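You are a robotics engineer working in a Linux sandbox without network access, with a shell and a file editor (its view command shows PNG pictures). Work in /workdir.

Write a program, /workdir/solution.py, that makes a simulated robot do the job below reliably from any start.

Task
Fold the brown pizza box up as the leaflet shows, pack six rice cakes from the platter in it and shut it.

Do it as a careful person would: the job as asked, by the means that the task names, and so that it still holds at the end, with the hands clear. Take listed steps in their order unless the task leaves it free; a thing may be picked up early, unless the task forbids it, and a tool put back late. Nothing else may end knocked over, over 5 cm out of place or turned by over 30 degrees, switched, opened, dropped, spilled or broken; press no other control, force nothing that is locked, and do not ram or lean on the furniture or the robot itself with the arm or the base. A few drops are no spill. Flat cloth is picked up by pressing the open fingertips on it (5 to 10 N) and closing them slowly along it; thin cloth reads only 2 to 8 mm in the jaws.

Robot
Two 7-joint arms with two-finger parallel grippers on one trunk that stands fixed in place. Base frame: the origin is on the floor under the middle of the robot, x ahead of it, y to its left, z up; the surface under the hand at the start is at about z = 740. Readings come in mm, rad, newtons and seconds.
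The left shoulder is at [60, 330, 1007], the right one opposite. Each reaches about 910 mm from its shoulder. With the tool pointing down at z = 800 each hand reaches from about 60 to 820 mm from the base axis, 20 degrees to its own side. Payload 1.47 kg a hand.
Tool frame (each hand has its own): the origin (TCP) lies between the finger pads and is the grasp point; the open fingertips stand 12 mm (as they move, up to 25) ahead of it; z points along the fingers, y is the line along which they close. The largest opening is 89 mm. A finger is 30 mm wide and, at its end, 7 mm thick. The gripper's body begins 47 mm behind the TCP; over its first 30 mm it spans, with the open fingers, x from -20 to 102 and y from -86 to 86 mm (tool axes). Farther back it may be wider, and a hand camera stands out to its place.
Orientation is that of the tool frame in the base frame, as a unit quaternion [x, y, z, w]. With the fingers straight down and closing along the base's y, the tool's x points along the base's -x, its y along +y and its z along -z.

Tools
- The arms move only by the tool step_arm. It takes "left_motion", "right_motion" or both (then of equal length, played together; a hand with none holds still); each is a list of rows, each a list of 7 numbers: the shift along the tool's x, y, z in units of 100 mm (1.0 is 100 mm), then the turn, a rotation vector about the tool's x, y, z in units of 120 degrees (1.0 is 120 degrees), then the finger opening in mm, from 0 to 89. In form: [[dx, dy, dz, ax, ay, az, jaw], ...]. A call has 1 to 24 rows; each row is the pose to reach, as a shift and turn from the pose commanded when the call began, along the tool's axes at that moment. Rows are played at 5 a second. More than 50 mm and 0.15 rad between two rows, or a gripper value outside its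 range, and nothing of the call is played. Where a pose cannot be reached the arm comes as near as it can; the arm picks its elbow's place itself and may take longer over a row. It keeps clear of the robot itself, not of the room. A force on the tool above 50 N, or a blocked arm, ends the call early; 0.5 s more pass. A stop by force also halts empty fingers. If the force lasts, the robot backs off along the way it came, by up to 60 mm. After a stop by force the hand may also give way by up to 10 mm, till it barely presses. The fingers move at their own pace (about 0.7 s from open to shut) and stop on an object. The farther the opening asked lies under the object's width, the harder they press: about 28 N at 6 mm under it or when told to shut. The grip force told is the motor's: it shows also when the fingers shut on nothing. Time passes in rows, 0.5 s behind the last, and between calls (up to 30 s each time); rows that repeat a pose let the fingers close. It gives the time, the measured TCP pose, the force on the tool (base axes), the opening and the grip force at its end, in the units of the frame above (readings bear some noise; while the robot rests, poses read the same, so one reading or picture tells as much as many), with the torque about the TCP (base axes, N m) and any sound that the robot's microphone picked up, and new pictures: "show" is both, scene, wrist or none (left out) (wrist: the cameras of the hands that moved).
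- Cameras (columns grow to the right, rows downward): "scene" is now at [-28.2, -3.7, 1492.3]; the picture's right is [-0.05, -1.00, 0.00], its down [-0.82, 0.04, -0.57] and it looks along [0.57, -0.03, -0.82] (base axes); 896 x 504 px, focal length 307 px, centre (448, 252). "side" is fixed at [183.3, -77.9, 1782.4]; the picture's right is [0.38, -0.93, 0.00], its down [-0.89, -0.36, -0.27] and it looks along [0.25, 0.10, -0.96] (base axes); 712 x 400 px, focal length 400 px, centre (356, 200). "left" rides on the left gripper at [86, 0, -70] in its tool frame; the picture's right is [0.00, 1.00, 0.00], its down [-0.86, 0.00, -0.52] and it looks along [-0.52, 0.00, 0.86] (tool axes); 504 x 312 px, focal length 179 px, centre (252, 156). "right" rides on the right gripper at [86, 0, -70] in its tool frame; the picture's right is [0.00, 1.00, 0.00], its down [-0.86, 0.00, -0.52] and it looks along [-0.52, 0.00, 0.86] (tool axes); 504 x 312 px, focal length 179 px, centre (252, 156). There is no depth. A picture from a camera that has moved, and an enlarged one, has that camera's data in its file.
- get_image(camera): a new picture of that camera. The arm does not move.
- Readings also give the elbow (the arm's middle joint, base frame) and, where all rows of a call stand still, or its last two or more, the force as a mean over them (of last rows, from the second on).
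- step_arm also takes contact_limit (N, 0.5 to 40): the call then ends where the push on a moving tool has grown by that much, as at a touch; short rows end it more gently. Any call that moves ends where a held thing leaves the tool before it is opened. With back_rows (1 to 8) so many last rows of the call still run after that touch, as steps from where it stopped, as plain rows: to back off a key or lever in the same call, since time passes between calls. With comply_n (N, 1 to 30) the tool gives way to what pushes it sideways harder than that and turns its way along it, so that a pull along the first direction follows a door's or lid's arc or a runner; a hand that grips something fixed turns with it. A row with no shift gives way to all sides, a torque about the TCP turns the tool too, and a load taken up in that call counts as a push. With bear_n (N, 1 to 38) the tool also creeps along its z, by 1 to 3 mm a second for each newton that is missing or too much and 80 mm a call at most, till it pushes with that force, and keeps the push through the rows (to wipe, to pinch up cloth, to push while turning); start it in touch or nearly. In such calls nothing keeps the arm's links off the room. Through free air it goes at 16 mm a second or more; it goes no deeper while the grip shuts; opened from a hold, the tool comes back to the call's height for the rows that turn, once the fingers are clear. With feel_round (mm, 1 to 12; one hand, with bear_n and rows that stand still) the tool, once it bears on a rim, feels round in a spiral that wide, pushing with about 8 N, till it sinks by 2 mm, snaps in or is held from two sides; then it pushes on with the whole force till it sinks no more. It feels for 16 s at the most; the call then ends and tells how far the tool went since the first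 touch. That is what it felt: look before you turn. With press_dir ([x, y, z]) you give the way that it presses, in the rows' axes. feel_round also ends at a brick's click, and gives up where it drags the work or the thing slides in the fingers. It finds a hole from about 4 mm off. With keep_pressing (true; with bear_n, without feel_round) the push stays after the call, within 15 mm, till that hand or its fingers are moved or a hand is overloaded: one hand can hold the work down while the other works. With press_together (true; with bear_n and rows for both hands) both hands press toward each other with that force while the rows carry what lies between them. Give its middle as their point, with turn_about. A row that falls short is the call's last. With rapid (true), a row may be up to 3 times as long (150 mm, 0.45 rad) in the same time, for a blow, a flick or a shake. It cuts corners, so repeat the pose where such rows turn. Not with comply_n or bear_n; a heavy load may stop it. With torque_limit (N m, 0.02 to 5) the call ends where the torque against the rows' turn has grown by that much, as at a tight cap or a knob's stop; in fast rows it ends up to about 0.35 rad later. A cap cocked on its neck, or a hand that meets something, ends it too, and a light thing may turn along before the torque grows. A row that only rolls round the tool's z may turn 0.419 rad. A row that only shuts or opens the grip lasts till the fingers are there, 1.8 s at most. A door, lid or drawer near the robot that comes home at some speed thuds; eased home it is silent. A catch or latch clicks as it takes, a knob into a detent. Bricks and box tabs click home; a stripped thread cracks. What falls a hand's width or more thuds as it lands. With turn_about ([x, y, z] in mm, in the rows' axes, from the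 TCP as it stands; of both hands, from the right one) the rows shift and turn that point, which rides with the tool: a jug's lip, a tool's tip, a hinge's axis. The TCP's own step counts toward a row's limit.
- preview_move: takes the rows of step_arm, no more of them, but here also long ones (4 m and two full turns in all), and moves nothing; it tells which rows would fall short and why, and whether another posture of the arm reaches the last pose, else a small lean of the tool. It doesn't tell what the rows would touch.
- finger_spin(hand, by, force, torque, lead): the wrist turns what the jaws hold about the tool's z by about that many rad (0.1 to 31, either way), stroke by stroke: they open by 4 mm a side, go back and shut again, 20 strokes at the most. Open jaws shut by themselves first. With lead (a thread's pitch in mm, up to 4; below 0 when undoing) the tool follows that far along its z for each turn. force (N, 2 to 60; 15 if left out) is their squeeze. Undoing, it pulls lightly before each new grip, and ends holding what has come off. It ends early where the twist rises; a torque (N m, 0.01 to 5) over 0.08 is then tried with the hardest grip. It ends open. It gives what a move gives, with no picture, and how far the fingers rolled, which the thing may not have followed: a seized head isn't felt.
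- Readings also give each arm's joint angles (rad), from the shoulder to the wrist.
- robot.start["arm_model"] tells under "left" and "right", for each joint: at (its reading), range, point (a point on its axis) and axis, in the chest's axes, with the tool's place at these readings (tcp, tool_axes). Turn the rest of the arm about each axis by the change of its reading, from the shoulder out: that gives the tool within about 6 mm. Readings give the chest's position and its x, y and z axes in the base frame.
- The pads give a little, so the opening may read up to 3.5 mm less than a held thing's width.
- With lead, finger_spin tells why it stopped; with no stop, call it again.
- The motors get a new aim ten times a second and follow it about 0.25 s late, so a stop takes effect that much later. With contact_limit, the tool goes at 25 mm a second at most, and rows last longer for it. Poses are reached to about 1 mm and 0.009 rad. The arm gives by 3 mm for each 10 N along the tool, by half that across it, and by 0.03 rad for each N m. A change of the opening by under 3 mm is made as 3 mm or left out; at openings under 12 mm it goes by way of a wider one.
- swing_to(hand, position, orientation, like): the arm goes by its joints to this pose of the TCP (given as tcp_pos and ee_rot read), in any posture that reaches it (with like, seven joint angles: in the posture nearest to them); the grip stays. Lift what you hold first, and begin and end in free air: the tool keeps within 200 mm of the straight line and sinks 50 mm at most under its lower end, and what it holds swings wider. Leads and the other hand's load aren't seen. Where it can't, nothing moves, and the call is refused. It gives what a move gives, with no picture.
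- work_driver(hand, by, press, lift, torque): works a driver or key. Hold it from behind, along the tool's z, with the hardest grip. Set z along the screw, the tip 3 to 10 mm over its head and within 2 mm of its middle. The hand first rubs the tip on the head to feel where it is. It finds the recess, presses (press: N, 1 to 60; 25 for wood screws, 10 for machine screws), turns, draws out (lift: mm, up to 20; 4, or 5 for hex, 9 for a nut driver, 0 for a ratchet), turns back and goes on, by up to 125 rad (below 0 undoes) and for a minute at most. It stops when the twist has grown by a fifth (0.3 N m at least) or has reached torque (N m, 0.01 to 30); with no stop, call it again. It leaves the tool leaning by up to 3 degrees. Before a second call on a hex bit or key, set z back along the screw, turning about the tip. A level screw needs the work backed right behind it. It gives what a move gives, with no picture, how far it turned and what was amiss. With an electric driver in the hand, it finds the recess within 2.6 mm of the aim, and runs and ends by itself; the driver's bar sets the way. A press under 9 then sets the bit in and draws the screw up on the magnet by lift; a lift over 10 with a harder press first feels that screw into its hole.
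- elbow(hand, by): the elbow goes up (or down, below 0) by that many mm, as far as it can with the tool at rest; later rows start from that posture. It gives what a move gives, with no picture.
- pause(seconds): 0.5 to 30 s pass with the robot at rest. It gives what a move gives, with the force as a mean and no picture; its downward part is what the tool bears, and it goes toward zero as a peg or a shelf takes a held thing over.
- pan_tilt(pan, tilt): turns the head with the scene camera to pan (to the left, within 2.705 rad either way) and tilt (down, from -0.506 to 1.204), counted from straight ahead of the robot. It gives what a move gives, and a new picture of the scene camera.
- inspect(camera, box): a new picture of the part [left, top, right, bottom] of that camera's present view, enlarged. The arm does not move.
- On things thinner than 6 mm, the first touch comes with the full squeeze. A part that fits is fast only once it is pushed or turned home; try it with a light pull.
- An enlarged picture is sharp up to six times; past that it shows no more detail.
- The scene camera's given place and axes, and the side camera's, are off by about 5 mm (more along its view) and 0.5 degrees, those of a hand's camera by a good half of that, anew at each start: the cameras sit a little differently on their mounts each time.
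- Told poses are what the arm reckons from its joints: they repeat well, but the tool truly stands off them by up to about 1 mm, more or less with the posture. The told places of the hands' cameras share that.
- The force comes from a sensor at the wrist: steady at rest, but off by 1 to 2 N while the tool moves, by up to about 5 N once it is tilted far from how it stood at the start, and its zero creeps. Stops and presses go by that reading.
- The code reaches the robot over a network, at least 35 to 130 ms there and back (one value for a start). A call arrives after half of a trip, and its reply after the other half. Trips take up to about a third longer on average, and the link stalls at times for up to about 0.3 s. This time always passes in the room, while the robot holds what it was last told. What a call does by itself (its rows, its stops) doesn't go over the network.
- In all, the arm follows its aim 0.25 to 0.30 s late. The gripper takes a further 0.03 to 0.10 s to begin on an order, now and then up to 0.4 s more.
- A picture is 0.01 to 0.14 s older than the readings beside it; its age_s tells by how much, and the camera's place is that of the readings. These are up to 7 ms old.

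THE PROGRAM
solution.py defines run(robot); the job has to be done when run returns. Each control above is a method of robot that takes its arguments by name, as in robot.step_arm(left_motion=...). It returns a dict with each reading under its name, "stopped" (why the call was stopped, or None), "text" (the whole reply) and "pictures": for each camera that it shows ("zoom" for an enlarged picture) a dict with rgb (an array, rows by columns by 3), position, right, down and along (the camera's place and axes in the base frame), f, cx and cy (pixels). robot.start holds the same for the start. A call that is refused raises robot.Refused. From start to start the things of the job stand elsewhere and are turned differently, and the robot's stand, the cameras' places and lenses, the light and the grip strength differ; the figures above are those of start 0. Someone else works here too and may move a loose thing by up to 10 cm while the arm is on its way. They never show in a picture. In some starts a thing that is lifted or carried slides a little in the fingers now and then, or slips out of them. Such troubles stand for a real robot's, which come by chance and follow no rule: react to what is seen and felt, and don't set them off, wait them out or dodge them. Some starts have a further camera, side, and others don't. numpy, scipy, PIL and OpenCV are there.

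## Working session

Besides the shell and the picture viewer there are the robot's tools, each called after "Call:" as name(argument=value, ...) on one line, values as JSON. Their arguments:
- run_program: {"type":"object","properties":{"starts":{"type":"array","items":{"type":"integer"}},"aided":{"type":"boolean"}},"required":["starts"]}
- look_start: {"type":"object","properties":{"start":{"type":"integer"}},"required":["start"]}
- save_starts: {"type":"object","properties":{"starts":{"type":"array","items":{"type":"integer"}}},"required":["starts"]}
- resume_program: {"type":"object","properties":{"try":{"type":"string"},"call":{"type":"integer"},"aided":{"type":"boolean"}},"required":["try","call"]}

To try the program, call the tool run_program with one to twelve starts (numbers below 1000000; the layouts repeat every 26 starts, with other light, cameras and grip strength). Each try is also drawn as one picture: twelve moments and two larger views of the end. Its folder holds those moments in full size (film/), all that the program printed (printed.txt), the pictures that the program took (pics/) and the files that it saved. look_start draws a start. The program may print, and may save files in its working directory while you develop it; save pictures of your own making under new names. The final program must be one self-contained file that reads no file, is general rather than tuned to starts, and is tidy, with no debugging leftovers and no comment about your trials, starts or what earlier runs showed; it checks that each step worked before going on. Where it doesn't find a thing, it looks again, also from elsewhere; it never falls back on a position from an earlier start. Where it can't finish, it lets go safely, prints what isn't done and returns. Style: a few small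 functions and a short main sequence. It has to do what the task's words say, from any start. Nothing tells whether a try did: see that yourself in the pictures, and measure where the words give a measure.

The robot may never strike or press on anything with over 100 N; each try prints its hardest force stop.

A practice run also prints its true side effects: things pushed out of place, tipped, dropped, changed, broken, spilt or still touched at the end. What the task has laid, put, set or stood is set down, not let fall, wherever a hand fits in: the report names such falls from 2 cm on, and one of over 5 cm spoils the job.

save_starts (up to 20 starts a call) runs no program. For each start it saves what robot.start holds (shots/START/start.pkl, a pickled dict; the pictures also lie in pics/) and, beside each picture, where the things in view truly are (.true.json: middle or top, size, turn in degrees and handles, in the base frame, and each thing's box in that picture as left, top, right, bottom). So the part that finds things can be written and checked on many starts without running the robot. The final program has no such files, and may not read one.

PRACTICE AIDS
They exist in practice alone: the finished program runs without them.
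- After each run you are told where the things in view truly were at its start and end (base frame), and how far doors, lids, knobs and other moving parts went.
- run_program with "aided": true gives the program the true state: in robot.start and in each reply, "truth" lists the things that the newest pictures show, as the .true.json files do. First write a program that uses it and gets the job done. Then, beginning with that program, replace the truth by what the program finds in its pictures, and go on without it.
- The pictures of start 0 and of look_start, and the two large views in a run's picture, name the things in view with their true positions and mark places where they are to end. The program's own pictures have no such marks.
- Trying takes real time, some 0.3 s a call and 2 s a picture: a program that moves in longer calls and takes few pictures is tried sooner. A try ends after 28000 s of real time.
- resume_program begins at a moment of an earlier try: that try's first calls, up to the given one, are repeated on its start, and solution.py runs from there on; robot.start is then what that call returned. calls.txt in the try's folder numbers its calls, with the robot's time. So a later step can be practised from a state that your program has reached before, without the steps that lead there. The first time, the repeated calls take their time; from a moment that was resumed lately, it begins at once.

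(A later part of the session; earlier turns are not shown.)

```bash
cd /workdir; cat dev/a4.py
```

```text
OVERHANG = 48
SIDEWAYS = 0 if globals().get('LOCAL') else 0.13


def unit(v):
    return v / np.linalg.norm(v)


def span(a, b, step=8):
    return np.linspace(a, b, int(np.ceil(abs(b - a) / step)) + 1)


def ramp(x, a, b, fa, fb):
    return np.interp(x, [a, b], [fa, fb])


def drawn_back(pose, by):
    return shifted(pose, -by * pose.R.apply(Z))


def off_table(pose, gap=1.2):
    lowest = min((pose.p + pose.R.apply([x, y, 24.2]))[2] for x in (-15, 15) for y in (-7, 7))
    return shifted(pose, Z * max(0, TABLE + gap - lowest))


def over(rig, hand, pose, height=80):
    """The way up to a clear height, across, and down to a pose."""
    start = rig.aim[hand]
    lift = [shifted(q, Z * max(0, TABLE + height + 25 - q.p[2])) for q in (start, pose)]
    return [lift[0], lift[1], pose]


def bear(rig, hand, point, R, newtons, jaw=0):
    free = rig.force(hand)
    outward = unit((point - SHOULDER[hand]) * [1, 1, 0])
    rig.move(step=7, **{hand: [touch(point, R, -Z, jaw), touch(point - newtons * (0.45 * Z + SIDEWAYS * outward), R, -Z, jaw)]})
    missing = newtons - (rig.force(hand) - free)[2]
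    if missing > 4:
        rig.move(step=6, **{hand: shifted(rig.aim[hand], -Z * min(10, missing / 1.8))})
    print('press', hand, rig.force(hand) - free)


def press(rig, hand, point, R, newtons=22, jaw=0):
    rig.move(**{hand: over(rig, hand, touch(point + 8 * Z, R, -Z, jaw), 65)})
    bear(rig, hand, point, R, newtons, jaw)


def behind(box, name, u, v, R, depth, facing=None, inward=None):
    """The closed fingers at a panel's outer face, reaching `depth` past the spot (u, v) of its edge."""
    normal, along = box.way(0, 0, 1, name), R.apply(Z)
    inward = unit(along - max(0, along @ normal) * normal) if inward is None or along @ normal < 0 else box.way(*inward, on=name)
    return touch(box.at(u, v, -CARD / 2, name) + depth * inward, R, normal if facing is None else unit(normal + facing))


def survey(rig, box):
    for hand, side in (('left', 1), ('right', -1)):
        rig.swing(hand, Pose(vec(min(box['x'], 600), box['y'] + 30 + 150 * side, TABLE + 190), tool(0, 180 - 40 * side, 28), 89))
    rig.home = dict(box)


def pull(rig, box):
    def spot(b, off, z):
        return tip_at(b.at(135.3 + off, 68, z - 1.5), b.tool(1, 180, 30), 89, -15)
    goal = box.but(x=rig.edge + OVERHANG, yaw=0)
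    rig.move(left=[spot(box, 15, 70), spot(box, 15, 25)], right=Pose(goal.at(30, -190, 150), tool(0, -90, 15), 0))
    rig.move(step=13, left=spot(box, 15, -1))
    rig.move(step=20, left=[spot(goal, 0, -1), spot(goal, 8, 0), spot(goal, 8, 40)])
    box.update(goal)
    hover(rig, box, 'left', 110)


def wall_pose(box, s, angle, lean, v):
    name = "nS" if s < 0 else "fS"
    R = box.tool(0, 90 - 90 * s, ramp(angle, 90 - lean, 90, lean, 0))
    return behind(box.but(**{name: angle}), name, 136.5 * s, v, R, ramp(angle, 90, 130, 13, 10))


def bend_far_panel(rig, box, spot, near, tilt):
    def lifted(angle):
        R = box.tool(0, 180, 35)
        edge = box.at(86.5, -20) + turn(box.way(0, 1), angle).apply(box.way(near - 86.5, 0, -1.5))
        return tip_at(edge + 15 * R.apply(Z), R, 0, 15)
    press(rig, 'left', box.at(*spot, 1.5), box.tool(0, 90, 15), 20)
    hook = shifted(lifted(0), box.way(-5, 0, 0))
    rig.move(right=over(rig, 'right', drawn_back(hook, 35), 70))
    rig.move(step=25, right=[hook] + [lifted(a) for a in span(0, tilt, 5)])
    peek(rig, box, 'left', 'tilted', False)
    angles = span(tilt, 0, 5)
    rig.move(step=25, right=[lifted(a) for a in angles] + [hook],
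             left=[touch(box.at(*spot, 1.5 + np.interp(a / tilt, [0, 0.48, 0.76], [13, 1, -8])), rig.aim['left'].R, -Z) for a in angles])
    rig.move(step=10, left=shifted(rig.aim['left'], 20 * Z))


def start_far_wall(rig, box):
    bend_far_panel(rig, box, (116, 20), -136.5, 44)
    hover(rig, box, 'left', 110)


def overfold(rig, box, hand, pose, first, top, seconds):
    rig.move(step=20, **{hand: [pose(a) for a in span(first, top, 9)]})
    rig.last = rig.robot.pause(seconds=seconds)
    peek(rig, box, hand, 'held', False); brief(rig, 'max', hand)
    back = [pose(a) for a in span(top, 80, 18)]
    rig.move(**{hand: back + [shifted(back[-1], 30 * Z + (pose(65).p - back[-1].p))]})


def fold_near_wall(rig, box):
    press(rig, 'left', box.at(0, 30, 1.5), box.tool(0, 90, 35), 24)
    peek(rig, box, 'right', 'pressed')
    overfold(rig, box, 'right', lambda a: wall_pose(box, -1, a, 35, -20), 0, 155, 7)
    hover(rig, box, 'right', -110)


def fold_far_wall(rig, box):
    def pose(angle):
        return off_table(wall_pose(box, 1, angle, 12, 25))
    rig.move(left=over(rig, 'left', shifted(pose(17), box.way(15, 0, 60))))
    press(rig, 'right', box.at(0, -35, 1.5), box.tool(0, -90, 38), 24)
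    peek(rig, box, 'left', 'pressed')
    start = shifted(pose(17), box.way(15, 0))
    rig.move(step=25, left=[shifted(start, Z * z) for z in (14, 6, 2, 0)])
    overfold(rig, box, 'left', pose, 17, 159, 7)
    hover(rig, box, 'left', 110)


def fold_ear(rig, box, hand, s, e):
    """s: near or far side, e: front or back."""
    def spot(inward, beyond, jaw=0, z=7):
        return tip_at(box.at(s * (86.5 - inward), e * (88 + beyond), z), box.tool(90 * e), jaw)

    def opening(inward, beyond, first, second):
        return [spot(inward, beyond, first), spot(inward, beyond, first)._replace(jaw=second)]
    way = [spot(-48, 48), spot(-10, 53), spot(15, 44), *opening(27, 28, 0, 24), *opening(19, 23, 24, 50), spot(9, 17, 50), spot(10, 3, 50), spot(13, -2, 40), spot(13, -8, 33), spot(8, -18, 23)]
    rig.move(**{hand: over(rig, hand, shifted(way[0], 12 * Z), 60)})
    rig.move(step=26, **{hand: way + [spot(3, -24, 10)] * 4}); brief(rig, 'pinched', hand)
    rig.move(step=26, **{hand: [spot(3, -24, 10)._replace(jaw=43), spot(16, -16, 43), spot(16, -16, 43, 62)]})
    peek(rig, box, hand, 'ear')


def hover(rig, box, hand, v):
    side = 1 if hand == 'left' else -1
    rig.move(**{hand: [shifted(rig.aim[hand], Z * max(0, TABLE + 90 - rig.aim[hand].p[2])), Pose(box.at(30, v, 140), box.tool(0, 90 * side, 8), 0)]})
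    relax(rig, hand)


def relax(rig, hand):
    q = rig.last[hand + '_joint angles']
    if abs(q[0]) > (2.5 if hand == 'left' else 1.6) or abs(q[1]) > 1.15:
        t = rig.last['time_s']
        try:
            rig.swing(hand, rig.aim[hand])
        except rig.robot.Refused as e:
            print('swing refused', e)
        print('relax', hand, np.array(q), np.array(rig.last[hand + '_joint angles']), round(rig.last['time_s'] - t, 1))


def back_ears(rig, box):
    for s in (1, -1):
        fold_ear(rig, box, 'left', s, 1)
    hover(rig, box, 'left', 110)


def shift_tray(rig, box, goal):
    def grip(b, z, jaw):
        return tip_at(b.at(-87, 20, z), b.tool(90), jaw)
    rig.move(left=shifted(rig.aim['left'], 30 * Z))
    rig.move(left=over(rig, 'left', grip(box, 15, 36), 60))
    rig.move(step=15, left=[grip(box, 15, 36)._replace(jaw=0), grip(box, 15, 0), grip(goal, 15, 0), grip(goal, 15, 0), grip(goal, 15, 0)._replace(jaw=26)])
    rig.move(left=grip(goal, 70, 26))
    box.update(goal)


def front_ears(rig, box):
    hover(rig, box, 'right', -130)
    if box['x'] > rig.edge + OVERHANG + 7 or abs(box['yaw']) > 2:
        shift_tray(rig, box, box.but(x=rig.edge + OVERHANG - 2, yaw=0)); peek(rig, box, 'right', 'shifted')
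    press(rig, 'left', box.at(0, 45, 1.5), box.tool(0, 90, 38))
    peek(rig, box, 'right', 'held')
    for s in (1, -1):
        fold_ear(rig, box, 'right', s, -1)
    hover(rig, box, 'right', -130)


def raise_front(rig, box):
    def pose(angle):
        return behind(box.but(FW=angle, WT=0, IW=0), "IW", -82, -178, box.tool(0, 180, 35), 17, box.way(0, 0.3))
    if box.at(-82, -178)[0] > rig.edge - 24:
        shift_tray(rig, box, box.but(x=rig.edge + OVERHANG - 2, yaw=0)); peek(rig, box, 'right', 'shifted')
        press(rig, 'left', box.at(0, 45, 1.5), box.tool(0, 90, 38))
    hook = shifted(pose(0), box.way(-6, 0, -3))
    rig.move(right=over(rig, 'right', drawn_back(hook, 35), 60))
    rig.move(step=25, right=[hook] + [pose(a) for a in span(0, 92)])
    peek(rig, box, 'right', 'raised', False)
    rig.move(right=[pose(a) for a in span(92, 36, 14)] + [shifted(pose(36), box.way(-15, -15))])
    box["FW"] = 42
    hover(rig, box, 'right', -190)


def grip_pose(box, name, station, angle, reach, jaw=0, offset=0):
    """Jaws on both faces of a panel that stands at `angle`, the tips `reach` from its crease."""
    b, panel = box.but(**{name: angle}), PANELS[name]
    normal, axis = b.way(0, 0, 1, name), b.way(*panel.axis, on=name)
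    radial = np.cross(normal, axis)
    R = Rotation.from_matrix(np.column_stack([np.cross(normal, radial), -normal, -radial]))
    point = b.at(*(panel.pivot + station * np.abs(panel.axis)), on=name) + reach * radial + offset * normal
    return Pose(point + 24.2 * radial, R, jaw)


def crease_front(rig, box):
    def at(top, jaw=7):
        return grip_pose(box.but(FW=box["FW"] - top / 9), "WT", 0, top, min(1.5, top / 20 - 3), jaw)
    rig.move(right=over(rig, 'right', drawn_back(at(0, 30), 70), 110))
    rig.move(step=25, right=at(0, 30))
    rig.move(right=[at(0)] + [at(a) for a in span(0, 100)] + [at(100)] * 3)
    peek(rig, box, 'right', 'max', False); brief(rig, 'max', 'right')
    if np.linalg.norm(rig.force('right')) < 2.5: raise RuntimeError('fork missed')
    end = at(50, 24)
    rig.move(right=[at(a) for a in span(100, 50)] + [end, drawn_back(end, 70)])


BACKZ, TUCKR = 30, 37
PUSHES = [(6, 4), (12, 8), (17, 10), (20, 10), (20, 2), (22, -4), (26, 8), (28, -2)]


def roll_front(rig, box):
    outer, inner = box.tool(0, -90, 40), box.tool(0, 90, 40)

    def strip(R, u, reach, wall, top, fold=0):
        b = box.but(FW=wall, WT=top, IW=fold)
        return touch(b.at(u, -148.5 - reach, -CARD / 2, "IW"), R, b.way(0, 0, 1, "IW"))

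    def backing(gap, z=BACKZ):
        return touch(box.at(0, -93 - gap, z), outer, box.way(0, 1))
    rig.move(right=over(rig, 'right', strip(outer, 24, 12, 24, 45), 90))
    rig.move(step=14, right=[strip(outer, 24, 12, a, t) for a, t in [(a, 45) for a in span(24, 80)] + [(86, 55), (90, 65), (90, 78), (90, 90), (90, 104)]]); brief(rig, 'over', 'right')
    peek(rig, box, 'right', 'over', False)
    held = strip(inner, -12, 25, 90, 92, 20)
    rig.move(step=25, left=[shifted(rig.aim['left'], 15 * Z), shifted(rig.aim['left'], 80 * Z), shifted(held, 40 * Z)])
    peek(rig, box, 'left', 'let go', False)
    rig.move(step=10, left=held); brief(rig, 'taken', 'left', 'right')
    rig.move(step=20, right=[shifted(rig.aim['right'], 20 * Z), backing(25, 70), backing(25), backing(0)]); brief(rig, 'backed', 'left', 'right')
    peek(rig, box, 'left', 'backed', False)
    rig.move(step=8, left=[strip(inner, -12, ramp(a, 20, 60, 25, TUCKR), 90, 92, a) for a in span(20, 72)], right=backing(-2)); brief(rig, 'tucked', 'left', 'right')
    peek(rig, box, 'left', 'tucked', False)
    start = rig.aim['left']
    for push, rise in PUSHES:
        rig.move(step=2.5, left=shifted(start, box.way(0, -push, rise)), right=backing(-2 - push / 2, BACKZ - 0.4 * rise)); brief(rig, f'more {push} {rise}', 'left', 'right'); peek(rig, box, 'left', 'more', False)
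        if rig.clicks: break
    rig.move(step=5, left=touch(box.at(-12, -68, 22), inner, box.way(0, -1)), right=backing(15))
    rig.move(left=shifted(rig.aim['left'], box.way(0, 50, 80)), right=backing(20, 90))
    hover(rig, box, 'left', 130)
    hover(rig, box, 'right', -110)


def place_tray(rig, box):
    if box['IW'] < 60 and not rig.clicks: raise RuntimeError('NOT LOCKED')
    goal = box.but(x=rig.edge + 42, y=max(-30, rig.home['y'] - 122), yaw=2)

    def grip(b, z, jaw):
        return tip_at(b.at(0, -88, z), b.tool(0), jaw)
    rig.move(right=over(rig, 'right', grip(box, 15, 36), 60))
    rig.move(right=[grip(box, 15, 36)._replace(jaw=0), grip(box, 15, 0)]); brief(rig, 'pinch', 'right'); peek(rig, box, 'right', 'pinch', False)
    rig.move(step=20, right=grip(goal, 15, 0))
    rig.move(right=[grip(goal, 15, 0)._replace(jaw=26), grip(goal, 75, 26)]); brief(rig, 'open', 'right')
    hover(rig, goal, 'right', -80)


def hook(rig, box, pose, also={}):
    below = shifted(pose, box.way(0, 9, -3))
    rig.move(left=over(rig, 'left', drawn_back(below, 40), 70))
    return below


def flap_corner(rig, box):
    return min(-58, rig.edge - box.at(0, 350)[0] - 21)


def raise_lid(rig, box):
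    def pose(angle):
        return behind(box.but(BW=angle, LID=min(angle, 9), FL=0), "FL", ramp(angle, 20, 60, flap_corner(rig, box), -20), 354, box.tool(0, 90, 35), 17, None, (0, -1))
    below = hook(rig, box, pose(0))
    press(rig, 'right', box.at(0, 20, 1.5), box.tool(0, -90, 35))
    rig.move(step=30, left=[below] + [pose(a) for a in span(0, 88, 7)])
    peek(rig, box, 'left', 'raised', False)
    rig.move(left=[pose(a) for a in span(88, 22, 11)] + [shifted(pose(22), box.way(0, 40, -10)), Pose(box.at(30, 400, 190), box.tool(0, 90, 35), 0)])
    box["BW"] = 28


def start_far_wing(rig, box):
    def fork(angle, jaw=7):
        R, _ = box.but(fW=angle).frame("fW")
        return tip_at(box.but(fW=angle).at(105, 274, on="fW"), R * turn(X, 90), jaw)
    rig.move(left=[drawn_back(shifted(fork(0, 34), 30 * Z), 100), drawn_back(fork(0, 34), 50)])
    rig.move(step=25, left=fork(0, 34))
    rig.move(left=[fork(0, 34)._replace(jaw=7)] + [fork(a) for a in span(0, 88)])
    peek(rig, box, 'left', 'forked', False); brief(rig, 'forked', 'left')
    end = fork(44)._replace(jaw=26)
    rig.move(left=[fork(44), end, drawn_back(end, 60), Pose(box.at(30, 400, 190), box.tool(0, 90, 35), 0)])


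def wing_pose(box, s, angle):
    name = "nW" if s < 0 else "fW"
    return behind(box.but(BW=0, LID=0, **{name: angle}), name, 116 * s, 292, box.tool(0, 90, 40), 16, box.way(-0.3 * s * (angle < 90), 0), (-0.5 * s, -0.8))


def crease(rig, box, pose, first, seconds):
    top = 177 if seconds > 1 else [177, 177, 168, 162][rig.variant]
    rig.move(step=20, left=[pose(a) for a in span(first, top, 12)])
    rig.last = rig.robot.pause(seconds=seconds)
    peek(rig, box, 'left', 'held', False); brief(rig, 'max', 'left')
    back = [pose(a) for a in span(top, 90, 18)]
    rig.move(left=back + [drawn_back(shifted(back[-1], pose(70).p - back[-1].p), 50), Pose(box.at(30, 370, 130), box.tool(0, 90, 30), 0)])


def lay_lid(rig, box):
    R, rest = box.tool(0, -90, 33), box.get("BW", 28)

    def down(angle):
        return touch(box.but(BW=angle, LID=0).at(0, 228, 1.5, "LID"), R, -Z)
    rig.move(left=Pose(box.at(30, 400, 150), box.tool(0, 90, 30), 0), right=[shifted(rig.aim['right'], 110 * Z), shifted(down(rest), box.way(0, -25, 30))])
    rig.move(step=20, right=[down(a) for a in span(rest + 5, 3, 6)])
    bear(rig, 'right', box.at(0, 228, 1.5), R, 24)


def fold_far_wing(rig, box):
    def pose(angle):
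        return off_table(wing_pose(box, 1, angle))
    start = shifted(pose(35), box.way(22, 5))
    rig.move(step=30, left=[shifted(start, Z * z) for z in (70, 14, 6, 0)])
    peek(rig, box, 'left', 'ready', False)
    crease(rig, box, pose, 35, 1)


def fold_near_wing(rig, box):
    rig.move(step=25, left=hook(rig, box, wing_pose(box, -1, 0)))
    crease(rig, box, lambda a: wing_pose(box, -1, a), 0, 1)


def fold_flap(rig, box):
    def pose(angle):
        u = ramp(angle, 45, 85, flap_corner(rig, box), 0)
        return behind(box.but(BW=0, LID=0, FL=angle), "FL", u, 354, box.tool(0, 90, 35), ramp(angle, 20, 120, 17, 12), None, (0, -1))
    rig.move(step=25, left=hook(rig, box, pose(0)))
    crease(rig, box, pose, 0, [8, 1.5, 8, 1.5][rig.variant])


def pack(rig, box):
    rig.move(step=25, right=[touch(box.but(BW=a, LID=0).at(0, 240, 1.5, 'LID'), rig.aim['right'].R, -Z) for a in span(0, 48, 8)])
    rig.move(right=[Pose(box.at(0, 70, 150), box.tool(0, -90, 15), 0), Pose(vec(rig.edge + 230, box['y'] - 225, TABLE + 150), tool(0), 60)])
    r = rig.robot.get_image(camera='right')
    peek(rig, box, 'right', 'before')
    cakes = sorted((t for t in thing(r, 'rice cake')), key=lambda t: t['centre'][0])
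    places = [(u, v) for u in (-49, 0, 49) for v in (38, -32)]
    for k, (cake, (u, v)) in enumerate(zip(cakes, places)):
        jaw = 44 - SQUEEZE[k]
        x, y, _ = cake['centre']
        at = tip_at((x, y, TABLE + 13.5), tool((cake['yaw'] + 135) % 90 - 45), jaw)
        to = tip_at(box.at(u, v, 11.5), box.tool(0), jaw)
        rig.move(right=[shifted(at, 62 * Z, 56), shifted(at, jaw=56)])
        rig.move(right=[at] * 2); brief(rig, f'grip {jaw}', 'right')
        rig.move(step=35, right=[shifted(at, 60 * Z), shifted(to, 60 * Z), shifted(to, 10 * Z), to]); brief(rig, 'set', 'right')
        rig.move(right=[shifted(to, jaw=52), shifted(to, 62 * Z, 52)]); peek(rig, box, 'right', 'cake', False)
    print([(t['centre'], t['yaw']) for t in thing(rig.robot.get_image(camera='right'), 'rice cake')])


SQUEEZE = [3, 3, 3.5, 3.5, 4, 2.5]


def put_back(rig, box):
    def hands(b, off, z=20):
        return dict(left=tip_at(b.at(-103.5 - off, 0, z), b.tool(0), 80), right=tip_at(b.at(0, -100.5 - off, z), b.tool(0, -90, 15), 0))
    goal = box.but(x=rig.home['x'], y=rig.home['y'], yaw=0)
    rig.move(**{hand: over(rig, hand, pose, 90) for hand, pose in hands(box, 10).items()})
    rig.move(step=16, **{hand: [hands(box, 0)[hand], pose, hands(goal, 8)[hand]] for hand, pose in hands(goal, 0).items()})
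    box.update(goal)
    rig.move(left=[hands(goal, 8, 90)['left'], Pose(box.at(0, 130, 170), tool(0, 140, 20), 0)], right=[hands(goal, 8, 90)['right'], Pose(box.at(0, -130, 170), tool(0, -140, 20), 0)])


def shut(rig, box):
    def pose(angle):
        u = 0
        b = box.but(BW=min(90, angle), LID=max(min(angle, 6), angle - 90))
        return behind(b, "LID", u, 314, box.tool(0, 90, ramp(angle, 90, 180, 35, 25)), ramp(angle, 10, 60, 17, 24), None, (0, -1))
    first = max(10, box.get("BW", 0) - 8)
    below = hook(rig, box, pose(first))
    press(rig, 'right', box.at(0, -88, 51.5), box.tool(0, -90, 38), 18)
    rig.move(step=30, left=[below] + [pose(a) for a in span(first, 90, 6)])
    peek(rig, box, 'left', 'up', False); brief(rig, 'up', 'left')
    for a, b in ((90, 130), (130, 160), (160, 171)):
        rig.move(step=20, left=[pose(a) for a in span(a, b, 6)])
        peek(rig, box, 'right', 'tuck', False); brief(rig, 'tuck', 'left')
    rig.move(right=shifted(rig.aim['right'], box.way(0, -40, 40)))
    rig.move(step=8, left=[pose(180), shifted(pose(180), -4 * Z)]); brief(rig, 'home', 'left')
    peek(rig, box, 'right', 'home', False)
    rig.move(step=10, left=shifted(pose(180), 30 * Z)); brief(rig, 'off', 'left')
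    peek(rig, box, 'right', 'off', False)
    rig.move(left=Pose(box.at(30, 100, 190), box.tool(0, 90, 15), 0), right=Pose(box.at(30, -150, 140), box.tool(0, -90, 15), 0))
    rig.last = rig.robot.pause(seconds=3)
    peek(rig, box, 'right', 'later')
    if box.get('LID', 90) < 80: raise RuntimeError('lid open')


STEPS = [(survey, 'left'), (pull, 'left'), (start_far_wall, 'left'), (fold_near_wall, 'right'), (fold_far_wall, 'left'), (back_ears, 'left'), (front_ears, 'right'), (raise_front, 'right'), (crease_front, 'right'), (roll_front, 'right'), (place_tray, 'right'),
         (raise_lid, 'left'), (start_far_wing, 'left'), (lay_lid, 'left'), (fold_far_wing, 'left'), (fold_near_wing, 'left'), (fold_flap, 'left'), (pack, 'right'), (shut, 'right'), (put_back, 'right')]
```

```bash
cd /workdir; cat dev/dbg.py dev/main1.py dev/t2.py dev/tools.py dev/looks.py; cat pr.sh dev/flt.sh
```

```text
import builtins, json
np.set_printoptions(precision=1, suppress=True, linewidth=200)
_log=open('log.txt','w') if not globals().get('LOCAL') else None
def print(*a,**k): builtins.print(*a,file=_log,flush=True)
SHORT={'left side':'nS','right side':'fS','left front ear':'nFE','right front ear':'fFE','left back ear':'nBE','right back ear':'fBE','front wall':'FW','wall top':'WT','inner wall':'IW','back wall':'BW','lid':'LID','lid flap':'FL','left lid wing':'nW','right lid wing':'fW'}
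def extra(r): return [l[:260] for l in r['text'].split('\n') if l and not l.startswith(('time_s','left_','right_','chest','head','left joints','right joints','stopped'))] or ''
def truth(r):
    d={}
    for t in r.get('truth',[]):
        if t['name']=='brown pizza box': d.update(x=t['centre'][0],y=t['centre'][1]-91.5*(1-np.cos(np.radians(t['tilt']))),yaw=t['yaw'],tilt=t['tilt'])
        elif t['name'].startswith('brown') and 'now' in t: d[SHORT[t['name'][16:]]]=t['now']
    return d
def fmt(d): return ' '.join(f'{k}={v:.0f}' if k!='yaw' else f'yaw={v:.1f}' for k,v in d.items() if abs(v)>1.5 or k=='yaw')
def peek(rig,box,cam,tag='',update=True):
    d={}; shots=[]
    for c in ([cam] if globals().get('LOCAL') or tag=='cake' else ['left','right'] if not update else ['scene','left','right']): 
        r=rig.robot.get_image(camera=c); d.update(truth(r)); shots.append(dict(cam=c,position=[float(x) for x in r['pictures'][c]['position']],truth=r.get('truth')))
    if not globals().get('LOCAL'):
        with open('looks.jsonl','a') as f: f.write(json.dumps(dict(tag=tag,t=rig.last['time_s'],shots=shots,prior=box,seen=d,edge=rig.edge,readings={k:v for k,v in rig.last.items() if k.startswith(('left_','right_'))}),default=float)+'\n')
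    print(f"   {tag} t={rig.last['time_s']}:",fmt(d))
    if update:
        box.update(d)
        if globals().get('NOISE'):
            for k,sd in dict(x=1,y=1,yaw=.4,FW=2,BW=2).items(): box[k]+=NOISE*sd*np.clip(RNG.normal(),-1.7,1.7)
    return d
def brief(rig,tag,*hands):
    for h in hands: print(f"{tag} {h[0]} t={rig.last['time_s']} e={rig.pose(h).p-rig.aim[h].p} F={rig.force(h)} w={rig.last[h+'_gripper_width']} g={rig.last[h+'_grip_force']}",extra(rig.last))
def thing(r,name): return [t for t in r['truth'] if t['name']==name]


def run(robot):
    if globals().get('LOCAL'): return run_(robot)
    try: run_(robot)
    except Exception:
        import traceback; print(traceback.format_exc()[-900:])


def run_(robot):
    rig = Rig(robot)
    box = Box(truth(robot.start))
    rig.edge = globals().get('EDGE') or (thing(robot.start, 'platter') or [dict(centre=[box['x']])])[0]['centre'][0] - 200
    first, last = globals().get('RANGE', (0, 99))
    rig.variant = globals().get('VARIANT', int(abs(robot.start['pictures']['scene']['position'][2]) * 10) % 4 if robot.start.get('pictures') else 0); print('variant', rig.variant)
    rig.home = dict(globals().get('HOME') or box)
    if first:
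        if globals().get('LOCAL'):
            rig.aim = robot.aims
        else:
            for cam in ('scene', 'left', 'right'): peek(rig, box, cam, 'resume')
    for i, (step, cam) in list(enumerate(STEPS))[first:last]:
        step(rig, box); peek(rig, box, cam, f'== {i} {step.__name__}')
        if globals().get('LOCAL'): robot.keep(i + 1, rig.aim)
from loc import *
import sys
r=go('lib1 dbg a4 main1',int(sys.argv[1]),int(sys.argv[2]),int(sys.argv[3]),**eval('dict('+sys.argv[4]+')'))
if len(sys.argv)>5: eval('r.sheet('+sys.argv[5]+')')
import numpy as np, json, cv2
from PIL import Image
def load(path):
    c=json.load(open(path.replace('.png','.json')))
    for k in ('position','right','down','along'): c[k]=np.array(c[k])
    c['rgb']=np.array(Image.open(path).convert('RGB'))
    return c
def proj(c,P):
    d=np.asarray(P,float)-c['position']; z=d@c['along']
    return np.stack([c['cx']+c['f']*(d@c['right'])/z,c['cy']+c['f']*(d@c['down'])/z],-1)
def back(c,uv,z):
    uv=np.asarray(uv,float)
    d=c['along']+((uv[...,0:1]-c['cx'])*c['right']+(uv[...,1:2]-c['cy'])*c['down'])/c['f']
    return c['position']+d*((z-c['position'][2])/d[...,2:3])
def top(c,x0,x1,y0,y1,z,s=2):
    xs=x1-(np.arange(int((x1-x0)*s))+.5)/s; ys=y1-(np.arange(int((y1-y0)*s))+.5)/s
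    Xg,Yg=np.meshgrid(xs,ys,indexing='ij')
    uv=proj(c,np.stack([Xg,Yg,np.full_like(Xg,z)],-1)).astype(np.float32)-0.5
    return cv2.remap(c['rgb'],uv[...,0],uv[...,1],cv2.INTER_CUBIC)
import glob,os,sys
def sheet(files,out,cols=3,w=640):
    ims=[Image.open(f).convert('RGB') for f in files]
    ims=[im.resize((w,int(im.height*w/im.width))) for im in ims]
    h=max(im.height for im in ims); rows=(len(ims)+cols-1)//cols
    W=np.zeros((rows*h,cols*w,3),np.uint8)
    for i,(im,f) in enumerate(zip(ims,files)):
        a=np.array(im); cv2.putText(a,os.path.basename(f)[:-4],(4,16),0,.55,(255,255,0),2)
        W[(i//cols)*h:(i//cols)*h+a.shape[0],(i%cols)*w:(i%cols+1)*w]=a
    Image.fromarray(W).save(out)
def lastrun(): return sorted(glob.glob('/workdir/runs/*'))[-1]
import json,glob,os,numpy as np
from tools import *
def looks(run):
    d=glob.glob(f'/workdir/runs/{run}')[0]; L=[json.loads(l) for l in open(d+'/looks.jsonl')]
    fs=sorted(f for f in glob.glob(d+'/pics/*.png') if not os.path.basename(f).startswith('000')); J=[(f,json.load(open(f[:-3]+'json'))) for f in fs]; i=0
    for l in L:
        for s in l['shots']:
            while not (J[i][0].endswith(s['cam']+'.png') and np.allclose(J[i][1]['position'],s['position'],atol=.2)): i+=1
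            s['file']=J[i][0]; i+=1
    return L
#!/bin/bash
d=${1:--}; if [ "$d" = "-" ]; then d=$(ls -d /workdir/runs/* | tail -1); else d=$(ls -d /workdir/runs/$d*|head -1); fi
grep -v "joints allow" $d/log.txt | cut -c1-${2:-260}
#!/bin/bash
cut -c1-190 | grep -v "hands 0 mm" | sed -e 's/ [nf][SFB]E*=[0-9-]*//g; s/ w=-*0\.[0-9] g=[0-9.]*//' | grep -v -E "^(more|   more|   cake|grip|set|press|   pressed|\[\()"
```

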